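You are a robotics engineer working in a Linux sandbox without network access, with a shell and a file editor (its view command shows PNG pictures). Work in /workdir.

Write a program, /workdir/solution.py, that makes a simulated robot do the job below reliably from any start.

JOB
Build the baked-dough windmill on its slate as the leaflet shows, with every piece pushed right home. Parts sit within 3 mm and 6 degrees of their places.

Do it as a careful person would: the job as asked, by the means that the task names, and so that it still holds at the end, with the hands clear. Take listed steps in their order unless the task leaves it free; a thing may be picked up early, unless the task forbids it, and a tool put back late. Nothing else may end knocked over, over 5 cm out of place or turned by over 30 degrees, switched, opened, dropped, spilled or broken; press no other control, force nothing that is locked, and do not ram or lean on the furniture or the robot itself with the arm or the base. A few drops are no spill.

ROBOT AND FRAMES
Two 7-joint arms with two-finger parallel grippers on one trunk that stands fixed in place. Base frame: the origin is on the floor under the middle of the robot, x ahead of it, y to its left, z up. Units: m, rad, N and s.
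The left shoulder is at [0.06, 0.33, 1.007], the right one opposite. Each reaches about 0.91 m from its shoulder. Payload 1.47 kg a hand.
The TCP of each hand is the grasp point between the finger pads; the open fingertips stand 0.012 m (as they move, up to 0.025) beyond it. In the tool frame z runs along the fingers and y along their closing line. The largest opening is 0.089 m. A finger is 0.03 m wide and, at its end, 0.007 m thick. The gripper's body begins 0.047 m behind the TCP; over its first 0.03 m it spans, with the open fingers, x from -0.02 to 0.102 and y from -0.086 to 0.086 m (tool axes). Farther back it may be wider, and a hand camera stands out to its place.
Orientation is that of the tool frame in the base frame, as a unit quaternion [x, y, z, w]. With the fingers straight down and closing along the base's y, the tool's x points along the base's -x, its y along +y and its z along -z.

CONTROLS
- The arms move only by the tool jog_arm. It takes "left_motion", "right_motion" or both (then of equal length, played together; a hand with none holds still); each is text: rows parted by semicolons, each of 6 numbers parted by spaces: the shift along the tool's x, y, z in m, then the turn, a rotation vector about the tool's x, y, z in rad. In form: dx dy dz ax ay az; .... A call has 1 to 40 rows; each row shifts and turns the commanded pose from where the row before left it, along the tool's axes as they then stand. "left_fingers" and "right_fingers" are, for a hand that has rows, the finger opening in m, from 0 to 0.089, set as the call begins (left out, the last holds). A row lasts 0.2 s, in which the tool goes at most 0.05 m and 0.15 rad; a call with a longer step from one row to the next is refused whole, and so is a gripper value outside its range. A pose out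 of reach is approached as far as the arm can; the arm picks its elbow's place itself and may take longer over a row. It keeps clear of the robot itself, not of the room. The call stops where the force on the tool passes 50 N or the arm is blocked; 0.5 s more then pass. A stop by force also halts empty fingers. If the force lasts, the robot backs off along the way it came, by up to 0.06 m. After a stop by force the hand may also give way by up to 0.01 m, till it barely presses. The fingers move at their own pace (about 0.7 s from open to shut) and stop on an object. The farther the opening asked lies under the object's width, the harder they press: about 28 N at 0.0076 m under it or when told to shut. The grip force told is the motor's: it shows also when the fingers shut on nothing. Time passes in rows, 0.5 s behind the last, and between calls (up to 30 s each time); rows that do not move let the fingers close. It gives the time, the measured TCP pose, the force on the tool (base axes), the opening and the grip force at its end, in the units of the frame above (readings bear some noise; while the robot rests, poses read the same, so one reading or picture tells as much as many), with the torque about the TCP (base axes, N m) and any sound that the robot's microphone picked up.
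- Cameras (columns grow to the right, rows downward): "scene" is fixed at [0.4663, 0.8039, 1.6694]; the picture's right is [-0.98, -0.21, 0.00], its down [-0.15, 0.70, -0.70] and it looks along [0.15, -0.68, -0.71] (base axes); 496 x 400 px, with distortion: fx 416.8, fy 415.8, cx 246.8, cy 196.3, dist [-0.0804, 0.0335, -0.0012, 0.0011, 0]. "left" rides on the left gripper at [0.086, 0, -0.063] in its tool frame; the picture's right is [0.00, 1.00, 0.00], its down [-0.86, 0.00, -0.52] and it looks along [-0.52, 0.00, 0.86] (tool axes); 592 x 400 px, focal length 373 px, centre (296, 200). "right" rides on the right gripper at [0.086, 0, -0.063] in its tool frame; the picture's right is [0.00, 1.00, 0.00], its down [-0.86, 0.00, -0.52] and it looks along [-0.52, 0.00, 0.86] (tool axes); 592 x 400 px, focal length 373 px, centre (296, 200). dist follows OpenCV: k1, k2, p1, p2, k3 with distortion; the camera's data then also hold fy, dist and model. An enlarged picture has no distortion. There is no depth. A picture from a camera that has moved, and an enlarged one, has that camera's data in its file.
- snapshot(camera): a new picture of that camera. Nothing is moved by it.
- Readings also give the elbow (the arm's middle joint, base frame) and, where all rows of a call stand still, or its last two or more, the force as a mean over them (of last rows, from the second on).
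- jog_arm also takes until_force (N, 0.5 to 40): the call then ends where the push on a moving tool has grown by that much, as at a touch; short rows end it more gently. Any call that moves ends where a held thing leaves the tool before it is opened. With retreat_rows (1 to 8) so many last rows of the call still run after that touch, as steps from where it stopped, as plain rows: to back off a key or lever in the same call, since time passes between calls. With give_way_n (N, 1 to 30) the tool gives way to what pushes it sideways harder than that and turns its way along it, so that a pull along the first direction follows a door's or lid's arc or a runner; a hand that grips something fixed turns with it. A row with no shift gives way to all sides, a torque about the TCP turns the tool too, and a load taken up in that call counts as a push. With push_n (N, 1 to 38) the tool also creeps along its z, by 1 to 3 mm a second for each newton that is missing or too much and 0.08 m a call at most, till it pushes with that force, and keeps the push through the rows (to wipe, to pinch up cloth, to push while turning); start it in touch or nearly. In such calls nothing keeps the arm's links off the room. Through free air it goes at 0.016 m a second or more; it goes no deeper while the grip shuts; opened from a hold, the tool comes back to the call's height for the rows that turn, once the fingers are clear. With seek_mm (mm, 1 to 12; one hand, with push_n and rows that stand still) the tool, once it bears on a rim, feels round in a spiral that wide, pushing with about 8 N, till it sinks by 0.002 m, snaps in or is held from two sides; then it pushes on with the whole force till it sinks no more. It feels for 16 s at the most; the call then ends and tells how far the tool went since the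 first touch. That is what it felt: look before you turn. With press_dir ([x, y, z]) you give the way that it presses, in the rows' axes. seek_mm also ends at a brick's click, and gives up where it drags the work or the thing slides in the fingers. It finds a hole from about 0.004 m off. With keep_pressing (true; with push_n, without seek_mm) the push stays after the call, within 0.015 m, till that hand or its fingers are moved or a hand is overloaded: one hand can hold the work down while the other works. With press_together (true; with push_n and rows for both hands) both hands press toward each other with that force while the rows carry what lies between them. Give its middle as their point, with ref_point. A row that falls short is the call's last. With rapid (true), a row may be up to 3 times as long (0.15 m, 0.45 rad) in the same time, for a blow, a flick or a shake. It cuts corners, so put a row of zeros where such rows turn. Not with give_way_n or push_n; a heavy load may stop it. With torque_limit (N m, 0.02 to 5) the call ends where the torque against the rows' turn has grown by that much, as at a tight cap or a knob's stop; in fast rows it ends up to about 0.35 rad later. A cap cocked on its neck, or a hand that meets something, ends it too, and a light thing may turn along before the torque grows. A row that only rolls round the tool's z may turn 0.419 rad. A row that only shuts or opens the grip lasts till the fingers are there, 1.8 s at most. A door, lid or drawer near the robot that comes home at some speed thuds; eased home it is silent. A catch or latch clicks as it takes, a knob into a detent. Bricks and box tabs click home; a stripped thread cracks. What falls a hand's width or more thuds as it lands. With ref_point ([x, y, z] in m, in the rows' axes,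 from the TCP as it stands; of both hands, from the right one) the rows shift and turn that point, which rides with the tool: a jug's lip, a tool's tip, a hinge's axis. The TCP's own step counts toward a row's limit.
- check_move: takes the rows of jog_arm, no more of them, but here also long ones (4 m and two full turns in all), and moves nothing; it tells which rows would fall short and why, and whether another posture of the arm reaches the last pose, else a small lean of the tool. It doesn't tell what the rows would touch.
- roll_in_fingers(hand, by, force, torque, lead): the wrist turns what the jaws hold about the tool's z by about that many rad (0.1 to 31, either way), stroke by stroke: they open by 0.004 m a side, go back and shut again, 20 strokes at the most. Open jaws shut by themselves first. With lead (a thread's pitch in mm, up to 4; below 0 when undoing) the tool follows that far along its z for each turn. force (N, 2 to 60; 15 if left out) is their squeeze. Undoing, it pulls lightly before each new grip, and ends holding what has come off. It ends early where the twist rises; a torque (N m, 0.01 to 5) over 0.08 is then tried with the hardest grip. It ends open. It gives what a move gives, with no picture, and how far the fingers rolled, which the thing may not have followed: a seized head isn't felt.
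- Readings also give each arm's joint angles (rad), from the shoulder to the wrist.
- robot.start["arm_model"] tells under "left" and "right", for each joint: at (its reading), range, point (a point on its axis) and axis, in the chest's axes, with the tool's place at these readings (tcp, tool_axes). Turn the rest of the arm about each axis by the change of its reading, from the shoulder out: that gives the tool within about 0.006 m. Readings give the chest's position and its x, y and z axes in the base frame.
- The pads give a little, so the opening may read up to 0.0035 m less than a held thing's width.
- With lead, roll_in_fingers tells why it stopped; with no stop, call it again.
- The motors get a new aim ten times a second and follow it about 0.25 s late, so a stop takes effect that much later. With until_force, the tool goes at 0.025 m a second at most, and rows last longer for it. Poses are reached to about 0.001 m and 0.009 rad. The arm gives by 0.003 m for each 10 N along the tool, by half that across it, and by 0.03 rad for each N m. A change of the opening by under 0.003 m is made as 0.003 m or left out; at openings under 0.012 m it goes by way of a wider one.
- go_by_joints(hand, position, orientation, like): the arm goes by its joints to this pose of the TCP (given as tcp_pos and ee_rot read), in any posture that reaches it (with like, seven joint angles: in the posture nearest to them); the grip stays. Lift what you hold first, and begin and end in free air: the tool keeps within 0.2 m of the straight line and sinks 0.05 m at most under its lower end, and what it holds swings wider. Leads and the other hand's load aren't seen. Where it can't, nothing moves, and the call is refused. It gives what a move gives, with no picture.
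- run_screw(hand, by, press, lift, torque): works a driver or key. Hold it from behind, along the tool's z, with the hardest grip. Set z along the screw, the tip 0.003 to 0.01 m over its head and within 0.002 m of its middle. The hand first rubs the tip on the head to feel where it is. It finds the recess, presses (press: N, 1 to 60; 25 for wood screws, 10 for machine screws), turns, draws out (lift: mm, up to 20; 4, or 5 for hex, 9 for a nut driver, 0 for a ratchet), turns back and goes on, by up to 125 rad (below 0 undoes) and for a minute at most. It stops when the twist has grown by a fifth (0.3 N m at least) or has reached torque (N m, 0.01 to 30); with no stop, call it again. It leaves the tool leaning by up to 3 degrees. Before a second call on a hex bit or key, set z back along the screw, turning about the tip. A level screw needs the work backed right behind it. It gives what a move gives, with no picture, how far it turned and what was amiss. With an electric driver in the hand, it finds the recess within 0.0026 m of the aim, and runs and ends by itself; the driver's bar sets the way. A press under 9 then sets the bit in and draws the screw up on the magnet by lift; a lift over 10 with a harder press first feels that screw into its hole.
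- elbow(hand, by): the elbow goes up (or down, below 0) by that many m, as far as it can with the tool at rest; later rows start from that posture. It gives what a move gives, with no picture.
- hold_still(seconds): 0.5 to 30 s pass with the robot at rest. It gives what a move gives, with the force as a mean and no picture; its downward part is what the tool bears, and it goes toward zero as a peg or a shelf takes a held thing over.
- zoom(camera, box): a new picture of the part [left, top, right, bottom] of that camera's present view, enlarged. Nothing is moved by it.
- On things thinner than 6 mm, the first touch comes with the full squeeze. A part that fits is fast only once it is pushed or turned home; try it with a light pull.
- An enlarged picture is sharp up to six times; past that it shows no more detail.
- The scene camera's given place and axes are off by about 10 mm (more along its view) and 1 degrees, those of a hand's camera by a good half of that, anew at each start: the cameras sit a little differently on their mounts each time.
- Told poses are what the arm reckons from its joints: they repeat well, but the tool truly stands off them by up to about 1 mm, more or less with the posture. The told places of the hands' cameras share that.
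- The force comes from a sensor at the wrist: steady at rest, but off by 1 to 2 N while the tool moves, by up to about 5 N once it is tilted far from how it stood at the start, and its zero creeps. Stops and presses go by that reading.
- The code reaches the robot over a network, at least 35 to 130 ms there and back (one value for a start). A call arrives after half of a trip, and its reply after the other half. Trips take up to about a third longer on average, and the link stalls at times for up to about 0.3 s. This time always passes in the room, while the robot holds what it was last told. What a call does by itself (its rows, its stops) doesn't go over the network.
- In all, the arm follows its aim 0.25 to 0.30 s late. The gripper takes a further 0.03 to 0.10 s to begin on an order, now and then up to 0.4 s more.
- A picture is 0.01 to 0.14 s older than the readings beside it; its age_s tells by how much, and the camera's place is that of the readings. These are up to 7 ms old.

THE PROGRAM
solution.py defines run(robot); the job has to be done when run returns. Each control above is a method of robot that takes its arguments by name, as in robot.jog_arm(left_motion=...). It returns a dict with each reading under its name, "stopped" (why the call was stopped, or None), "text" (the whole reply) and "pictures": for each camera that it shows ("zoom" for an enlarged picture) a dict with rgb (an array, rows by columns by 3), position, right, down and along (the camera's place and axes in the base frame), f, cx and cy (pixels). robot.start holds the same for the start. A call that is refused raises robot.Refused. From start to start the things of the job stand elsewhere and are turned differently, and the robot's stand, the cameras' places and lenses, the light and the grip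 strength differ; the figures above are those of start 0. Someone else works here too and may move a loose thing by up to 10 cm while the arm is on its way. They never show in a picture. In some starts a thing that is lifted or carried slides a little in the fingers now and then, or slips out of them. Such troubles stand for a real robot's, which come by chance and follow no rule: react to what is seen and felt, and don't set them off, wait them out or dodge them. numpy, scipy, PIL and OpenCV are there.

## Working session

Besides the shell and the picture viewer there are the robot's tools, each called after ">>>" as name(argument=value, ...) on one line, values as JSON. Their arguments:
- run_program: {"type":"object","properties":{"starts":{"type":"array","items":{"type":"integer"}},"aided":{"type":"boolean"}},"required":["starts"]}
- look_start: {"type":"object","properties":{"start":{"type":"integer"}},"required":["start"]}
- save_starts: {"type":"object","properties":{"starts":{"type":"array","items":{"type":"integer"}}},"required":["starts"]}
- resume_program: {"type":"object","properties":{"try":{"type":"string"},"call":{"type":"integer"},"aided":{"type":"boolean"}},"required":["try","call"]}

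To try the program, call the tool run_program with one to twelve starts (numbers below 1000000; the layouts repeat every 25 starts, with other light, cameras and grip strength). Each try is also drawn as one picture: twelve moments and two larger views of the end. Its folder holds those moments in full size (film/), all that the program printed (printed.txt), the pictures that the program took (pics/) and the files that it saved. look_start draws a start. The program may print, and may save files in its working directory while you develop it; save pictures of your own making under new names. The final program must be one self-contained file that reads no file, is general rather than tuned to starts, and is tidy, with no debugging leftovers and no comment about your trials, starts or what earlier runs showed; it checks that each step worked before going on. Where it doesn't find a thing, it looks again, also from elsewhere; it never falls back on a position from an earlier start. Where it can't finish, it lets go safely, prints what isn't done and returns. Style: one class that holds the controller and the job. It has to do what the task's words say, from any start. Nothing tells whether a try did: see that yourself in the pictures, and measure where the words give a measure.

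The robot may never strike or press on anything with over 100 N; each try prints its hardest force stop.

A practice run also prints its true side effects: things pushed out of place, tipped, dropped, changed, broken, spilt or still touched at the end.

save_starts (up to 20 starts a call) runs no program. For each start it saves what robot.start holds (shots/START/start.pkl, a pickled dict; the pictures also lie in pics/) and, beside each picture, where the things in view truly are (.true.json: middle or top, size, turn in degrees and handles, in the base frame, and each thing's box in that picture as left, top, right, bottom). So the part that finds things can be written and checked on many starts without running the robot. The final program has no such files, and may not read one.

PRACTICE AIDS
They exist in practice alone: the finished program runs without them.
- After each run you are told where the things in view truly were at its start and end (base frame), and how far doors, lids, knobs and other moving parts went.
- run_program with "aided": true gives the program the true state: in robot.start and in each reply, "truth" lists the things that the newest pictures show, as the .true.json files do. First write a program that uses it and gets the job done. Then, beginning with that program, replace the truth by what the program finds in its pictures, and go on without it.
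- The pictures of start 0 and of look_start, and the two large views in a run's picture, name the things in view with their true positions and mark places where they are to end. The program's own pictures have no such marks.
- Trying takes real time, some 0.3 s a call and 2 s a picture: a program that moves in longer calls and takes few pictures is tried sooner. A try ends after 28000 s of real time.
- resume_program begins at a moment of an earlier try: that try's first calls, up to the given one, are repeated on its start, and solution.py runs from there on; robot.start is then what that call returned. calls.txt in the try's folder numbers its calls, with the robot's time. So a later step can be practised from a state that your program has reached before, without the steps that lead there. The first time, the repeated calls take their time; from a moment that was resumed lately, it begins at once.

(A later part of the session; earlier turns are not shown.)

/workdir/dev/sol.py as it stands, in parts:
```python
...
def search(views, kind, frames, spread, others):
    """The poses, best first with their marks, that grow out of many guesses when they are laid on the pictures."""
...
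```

View /workdir/dev/v.png

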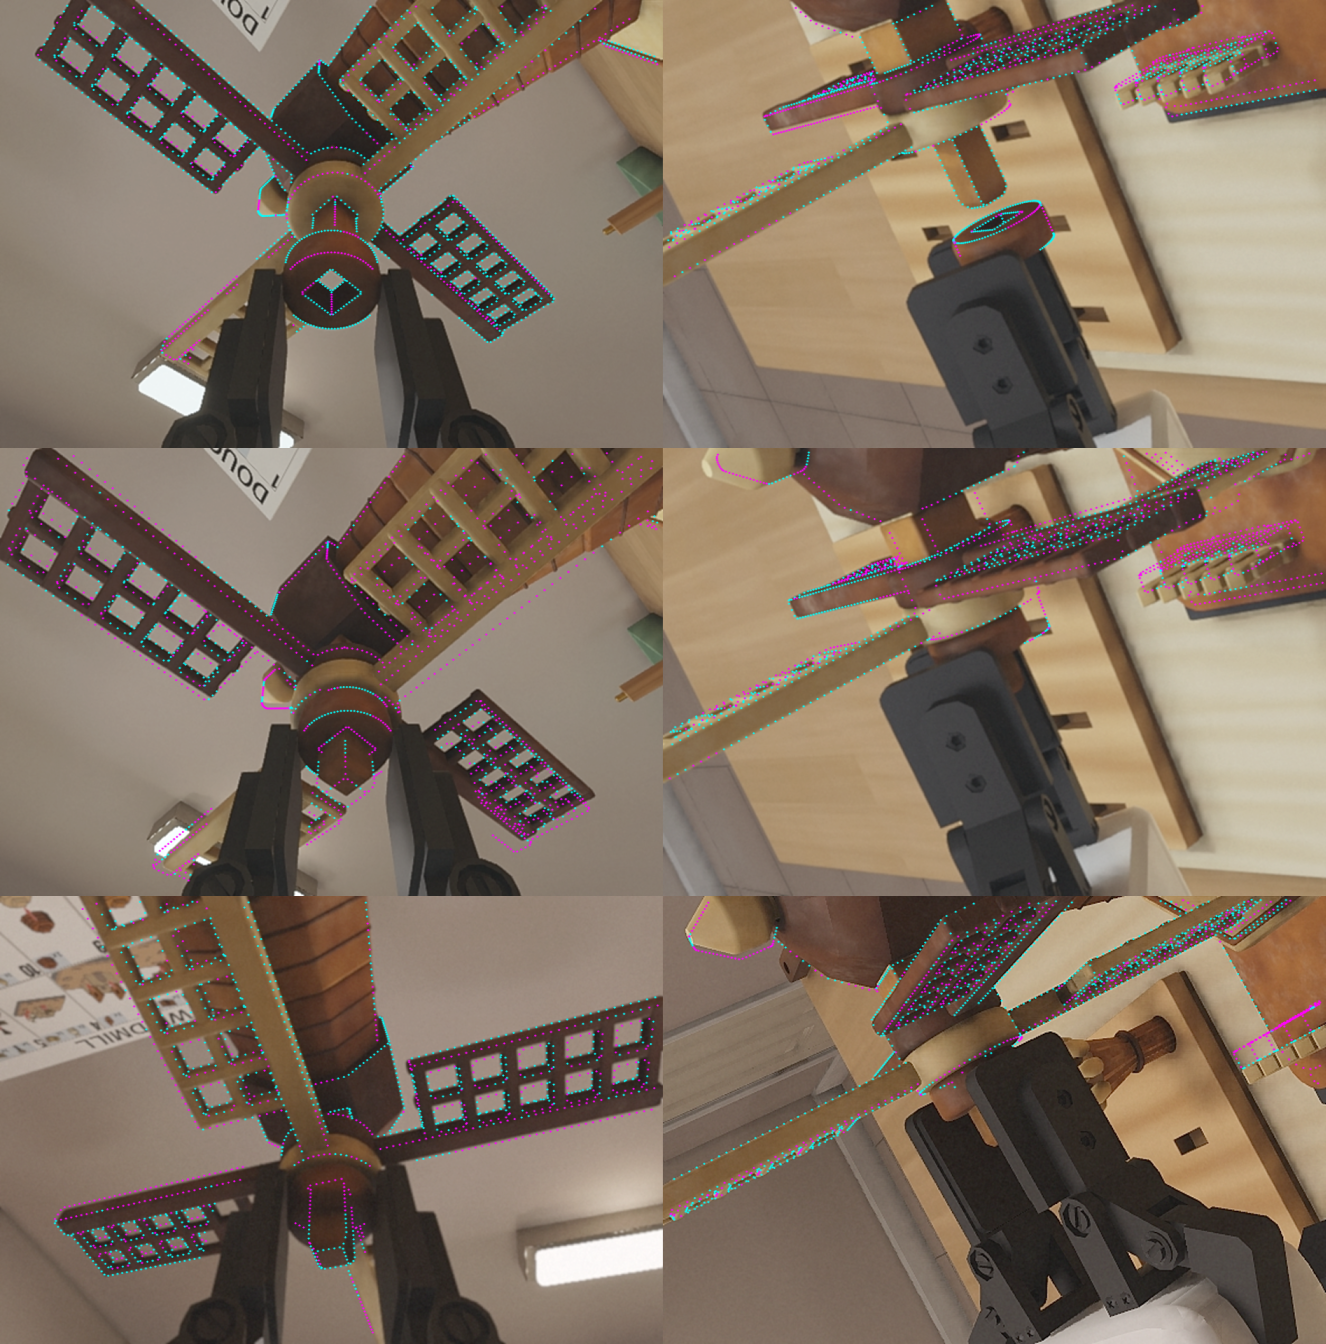

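```bash
cd /workdir && cat > dev/ver.py <<'EOF'
# truth - ideal for each verified piece (mm), from logs
import sys,re,numpy as np,collections
R=collections.defaultdict(list)
for f in sys.argv[1:]:
    L=open(f).read().split('\n')
    for i,l in enumerate(L):
        if 'VERIFIED' in l:
            m=re.search(r'\| (.*?) 0\.\d+ \[(.*?)\]\[.*?\] err \[(.*?)\]',L[i-1])
            if m: R[m[1]].append(np.array(m[2].split(),float)-np.array(m[3].split(),float))
np.set_printoptions(precision=1,suppress=True,linewidth=200)
for k,v in R.items(): print(f'{k:16}',np.mean(v,0),'|',*v[:6])
EOF
python dev/ver.py runs/022_start{1,103,105,110}/log.txt; echo; grep -E "calib| base|tell" runs/022_start120/log.txt | cut -c1-160; echo; sed -n '/MOUNT axle/,$p' runs/022_start1/log.txt | cut -c1-220 | head -9; echo;  sed -n '/MOUNT doorstep/,/MOUNT picket/p' runs/022_start103/log.txt | cut -c1-190 | grep -vE "free|picked" | head -50
```

```text
two-window wall  [ 0.  -0.2 -0.4] | [ 0.5 -0.3 -0.4] [ 0.1 -0.9 -0.4] [-0.5 -1.1 -0.4] [ 0.5  1.  -0.4] [-0.5  0.1 -0.4]
door wall        [ 0.5  0.3 -0.4] | [ 0.5  0.1 -0.4] [ 0.5  0.  -0.4] [ 0.5  0.  -0.4] [ 0.5  1.  -0.4]
one-window wall  [ 0.  -0.  -0.4] | [ 0.2 -0.4 -0.4] [-0.2  0.2 -0.4] [ 0.  -0.3 -0.4] [ 0.   0.3 -0.4] [ 0.  -0.3 -0.4] [ 0.   0.3 -0.4]
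flour sack       [0.4 0.5 0.1] | [ 0.6 -0.3  0.1] [0.6 0.  0.1] [-1.1  0.9  0.1] [0.  1.  0.1] [1.  0.  0.1] [1.  1.  0.1]
doorstep         [ 0.   0.4 -0.2] | [ 0.   0.2 -0.2] [ 0.   0.  -0.2] [ 0.   1.  -0.2]
wheat sheaf      [ 0.4 -0.1  0. ] | [ 0.4 -0.1  0. ]
picket fence     [ 0.2  0.2 -0.3] | [ 0.3  0.3 -0.3] [-0.4  0.3 -0.3] [ 0.1  0.  -0.3] [-0.1  0.  -0.3] [ 1.   0.  -0.3] [ 0.   0.  -0.3]
gallery deck     [0.8 0.2 0.5] | [1.  0.9 0.5] [0.  1.  0.5] [1.  0.  0.5] [ 1.  -1.   0.5]
large storey     [1.5 0.5 0.5] | [2.  0.9 0.5] [1.  2.  0.5] [2.  0.  0.5] [ 1.  -1.   0.5]
medium storey    [ 1.5 -0.3  0.5] | [ 2.  -0.1  0.5] [0.  2.  0.5] [ 2.  -1.   0.5] [ 2.  -1.9  0.5]
small storey     [1.8 0.  0.5] | [ 2.  -0.1  0.5] [1.  2.  0.5] [2.  0.  0.5] [ 2.  -1.9  0.5]
roof             [ 1.9 -0.3  1.2] | [ 3.1 -0.2  1.2] [0.2 3.  1.1] [ 2.2 -1.   1.2] [ 2.1 -2.9  1.2]
finial           [ 3.  -1.   1.5] | [ 3.  -1.   1.5]

   5    16s  base [0.7 0.1 0.8] err [57.5 -2.6  0. ] y90.0/-90 t0.0/0 [0.5s]
  11    32s  calibrated left [ 1.9  3.5 -4.3] [-11.   -0.2   3.6] [ 0.   0.  -0.1] err [49.3 -0.8  0. ] y90.0/-90 t0.0/0 [0.9s]
  29    77s  calibrated right [ 2.3 -0.5 -6.6] [-2.6  3.4  5.3] [ 0.2 -2.2 -0. ] err [49.3 -0.8  0. ] y90.0/-90 t0.0/0 [1.0s]
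  45   122s  tell_apart swapped False err [-49.6   0.4   0.3] y90.2/-90 t0.2/0

 402   982s  ==== MOUNT axle real 2719
 402   982s   route axle right final 3.12 w 18 z src [-0.0, 0.0, -1.0] dst [-0.0, 1.0, 0.0] [0.6s]
 407  1004s    spot axle 0.72 moved [0.4 0.5]  [0.0s]
 409  1009s    free  [426.7 -20.1 784. ] F [-0.5, 0.2, 0.3] M [-0.03, -0.08, -0.01]
 412  1014s   picked None o 0.017 F 11.8 [0.3s]
 415  1030s    watch ['right', 'left'] [ 0.2 -0.6 -0.8] [0.5s]
 417  1030s     reg2 mill 0.63 [-2.1 -1.   3.2][-0.3  0.1 -0.5] | axle 0.70 [ 1.6  0.1 -2.4][ 0.1 -0.6 -0.4]  | roof 0.68 [ 0.5  0.1 -0. ][ 0.  -0.1  0.3] err [-2.7  0.4 -1.2] y-89.4/-91 t0.1/0
 417  1030s     reg2 mill 0.60 [0.6 0.1 1.9][-0.   0.4 -0.3] | axle 0.73 [ 1.2 -0.3 -1.8][0.9 3.1 0.1]  | roof 0.32 [-0.5  1.3 -0.1][ 0. -0.  2.] err [-3.7  1.6 -1.3] y-87.7/-91 t0.0/0
 417  1030s    short [ 1.7 -3.6 60.2] [ 0.3 -0.1 -0. ] F [-0.4, 0.7, -1.8] [0.8s]

 190   502s  ==== MOUNT doorstep real 1472
 190   502s   route doorstep left final 4.66 w 36 z src [0.27, -0.0, -0.96] dst [0.26, 0.0, -0.97] [0.4s]
 193   517s    spot doorstep 0.65 moved [0.3 0.9] err [0.  0.  0.1] y-89.5/-90 t0.0/0 [0.0s]
 200   538s    watch ['left', 'right'] [ 0.1  0.9 -0.3] [0.5s]
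 202   538s     reg2 mill 0.62 [ 0.1  0.1 -0.5][0.  0.2 0.1] | doorstep 0.60 [-0.7 -0.   0.8][-1.   6.2 -0.7] err [-0.8  0.3 -1. ] y-89.4/-90 t6.4/0
 202   538s     reg2 mill 0.63 [ 0.1  0.1 -0.4][0.  0.2 0.1] | doorstep 0.61 [-6.7  0.1  6.8][-0.1 -1.5  0.1] err [-0.7  1.1 -1.1] y-89.3/-90 t7.0/0
 202   538s     reg2 mill 0.62 [ 0.1  0.1 -0.4][0.  0.2 0. ] | doorstep 0.50 [-1.8  0.1  2.1][-0.9 -0.1 -1.2] err [-0.3  1.8 -0.4] y-91.5/-90 t7.5/0
 202   538s    short [-0.3 -0.5 27.1] [ 6.3 -1.   0.6] F [0.4, 0.2, -0.2] [0.9s]
 205   540s     reg2 mill 0.61 [ 0.2  0.2 -0.4][0.  0.3 0. ] | doorstep 0.49 [ 1.  -0.1  0.3][-0.2 -5.6  0.9] err [-0.2  0.1 -0.4] y-90.7/-91 t5.2/6
 205   540s    short [-0.1  0.6 15.3] [-5.2 -0.1 -0.7] F [0.2, 0.2, 0.1] [0.4s]
 208   542s     reg2 mill 0.60 [ 0.2  0.2 -0.5][ 0.1  0.4 -0. ] | doorstep 0.62 [ 0.5  0.2 -0.1][-0.1 -4.9  0.4] err [ 0.1 -0.1 -0. ] y-89.6/-90 t0.6/1
 208   542s    short [ 0.1  0.2 14.8] [ 0.6 -0.2  0.3] F [0.3, 0.1, -0.3] [0.4s]
 210   547s    let go doorstep [-2.2, 0.7, 4.5] None [733.6  19.4 776.1]
 214   550s     reg2 mill 0.61 [ 0.3  0.1 -0.4][ 0.   0.6 -0. ] | doorstep 0.44 [ 0.2 -0.5  0.2][ 0.1 -8.5 -0.4] err [ 0.2 -0.5  0.4] y-90.4/-90 t8.5/0
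 214   550s     reg2 mill 0.61 [ 0.3  0.1 -0.4][ 0.   0.5 -0. ] | doorstep 0.44 [ 0.1 -0.5  0. ][ 0.1 -8.3 -0.4] err [ 0.1 -0.5  0.2] y-90.3/-90 t8.3/0
 214   550s    !! verify the doorstep does not sit right
 214   550s   !! insert the doorstep does not sit right
 214   550s   route doorstep left REST 3.08 w 36 z src [0.15, 0.0, -0.99] dst [0.0, 0.0, -1.0] [2.3s]
 217   560s    spot doorstep 0.76 moved [0.5 0.2] err [ 0.3 -0.   0.5] y-90.2/-90 t8.5/0 [0.0s]
 225   580s    STOP  [552.6  98.9 793.4] F [0.5, 0.3, 0.2] M [-0.04, 0.06, 0.0]
 225   580s    let go doorstep [0.5, 0.3, 0.2] by force [552.6  90.1 763.6]
 227   583s   route doorstep left final 3.15 w 36 z src [-0.0, -0.26, -0.97] dst [0.26, 0.0, -0.97] [0.1s]
 231   598s    !! spot the doorstep does not show where it was
 231   598s   !! pick the doorstep does not show where it was
 231   598s   seek doorstep
 238   617s    hunt doorstep 0.58 [552.9 101.  760. ] err [ 0.  -0.4 -1. ] y179.4/180 t48.9/43 [0.6s]
 238   617s    hunt doorstep 0.42 [553.  101.3 759.6] err [ 0.1 -0.1 -1.4] y-0.1/180 t49.2/43 [0.4s]
 238   617s   route doorstep right REST 1.13 w 36 z src [-0.01, -0.07, -1.0] dst [-0.0, 0.71, -0.71] [2.3s]
 242   637s    spot doorstep 0.57 moved [1.7 2.7] err [ 0.2 -2.  -0.6] y179.2/180 t46.3/43 [0.0s]
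 250   656s    STOP  [550.8  76.6 783.5] F [-0.6, 0.1, 0.5] M [-0.03, -0.05, -0.05]
 250   656s    let go doorstep [-0.6, 0.1, 0.5] by force [553.9  91.1 762.6]
 252   659s  !! mount the doorstep could not be mounted
 254   672s  ==== MOUNT wheat sheaf real 1833
 254   672s   route wheat sheaf left final 1.06 w 40 z src [0.25, -0.04, -0.97] dst [0.25, -0.07, -0.97] [0.1s]
 256   678s    !! spot the wheat sheaf does not show where it was
 256   678s   !! pick the wheat sheaf does not show where it was
 256   678s   seek wheat sheaf
 262   694s    hunt wheat sheaf 0.54 [728.9 227.7 792.2] err [0.  0.3 0.2] y10.1/-90 t0.4/0 [0.5s]
 262   694s    hunt wheat sheaf 0.57 [728.9 227.6 792.2] err [0.  0.2 0.2] y-10.1/-90 t0.7/0 [0.6s]
 262   694s   route wheat sheaf left final 1.06 w 40 z src [0.25, -0.04, -0.97] dst [0.25, -0.07, -0.97] [0.1s]
 264   702s    !! spot the wheat sheaf does not show where it was
 264   702s   !! pick the wheat sheaf does not show where it was
 264   702s   seek wheat sheaf
 270   719s    hunt wheat sheaf 0.28 [730.8 225.9 792.1] err [ 1.9 -1.5  0.1] y15.1/-90 t0.1/0 [0.6s]
 270   719s    hunt wheat sheaf 0.3 [730.3 226.1 792.1] err [ 1.4 -1.3  0.1] y7.4/-90 t0.6/0 [0.7s]
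 270   719s   route wheat sheaf left final 1.06 w 40 z src [0.26, -0.04, -0.97] dst [0.25, -0.07, -0.97] [0.1s]
 272   727s    !! spot the wheat sheaf does not show where it was
 272   727s   !! pick the wheat sheaf does not show where it was
 272   727s   seek wheat sheaf
 278   744s    hunt wheat sheaf 0.55 [729.1 227.9 792. ] err [0.2 0.5 0. ] y-0.5/-90 t0.4/0 [0.4s]
```

```bash
cd /workdir && wc -l src/*.py && cat build.sh
```

```text
   213 src/a_geom.py
    77 src/b_arm.py
   133 src/c_parts.py
   202 src/d_sight.py
   221 src/e_hunt.py
   134 src/f_plan.py
   783 src/g_main.py
  1763 total
#!/bin/sh
# build.sh: dev/sol.py only; build.sh go: plain solution.py; build.sh dev "{cfg}" [state.pkl ...]: solution.py with hooks
cd /workdir && cat src/[a-h]_*.py > dev/sol.py
[ "$1" = go ] && cp dev/sol.py solution.py
if [ "$1" = dev ]; then
  cp dev/sol.py solution.py; echo "CFG=${2:-dict()}" >> solution.py
  shift; shift
  python -c "import base64,zlib,sys; print('CFG[\"states\"]=%r'%[base64.b64encode(zlib.compress(open(f,'rb').read())).decode() for f in sys.argv[1:]])" "$@" >> solution.py
  cat dev/hooks.py >> solution.py
fi
python -m py_compile solution.py dev/sol.py
```

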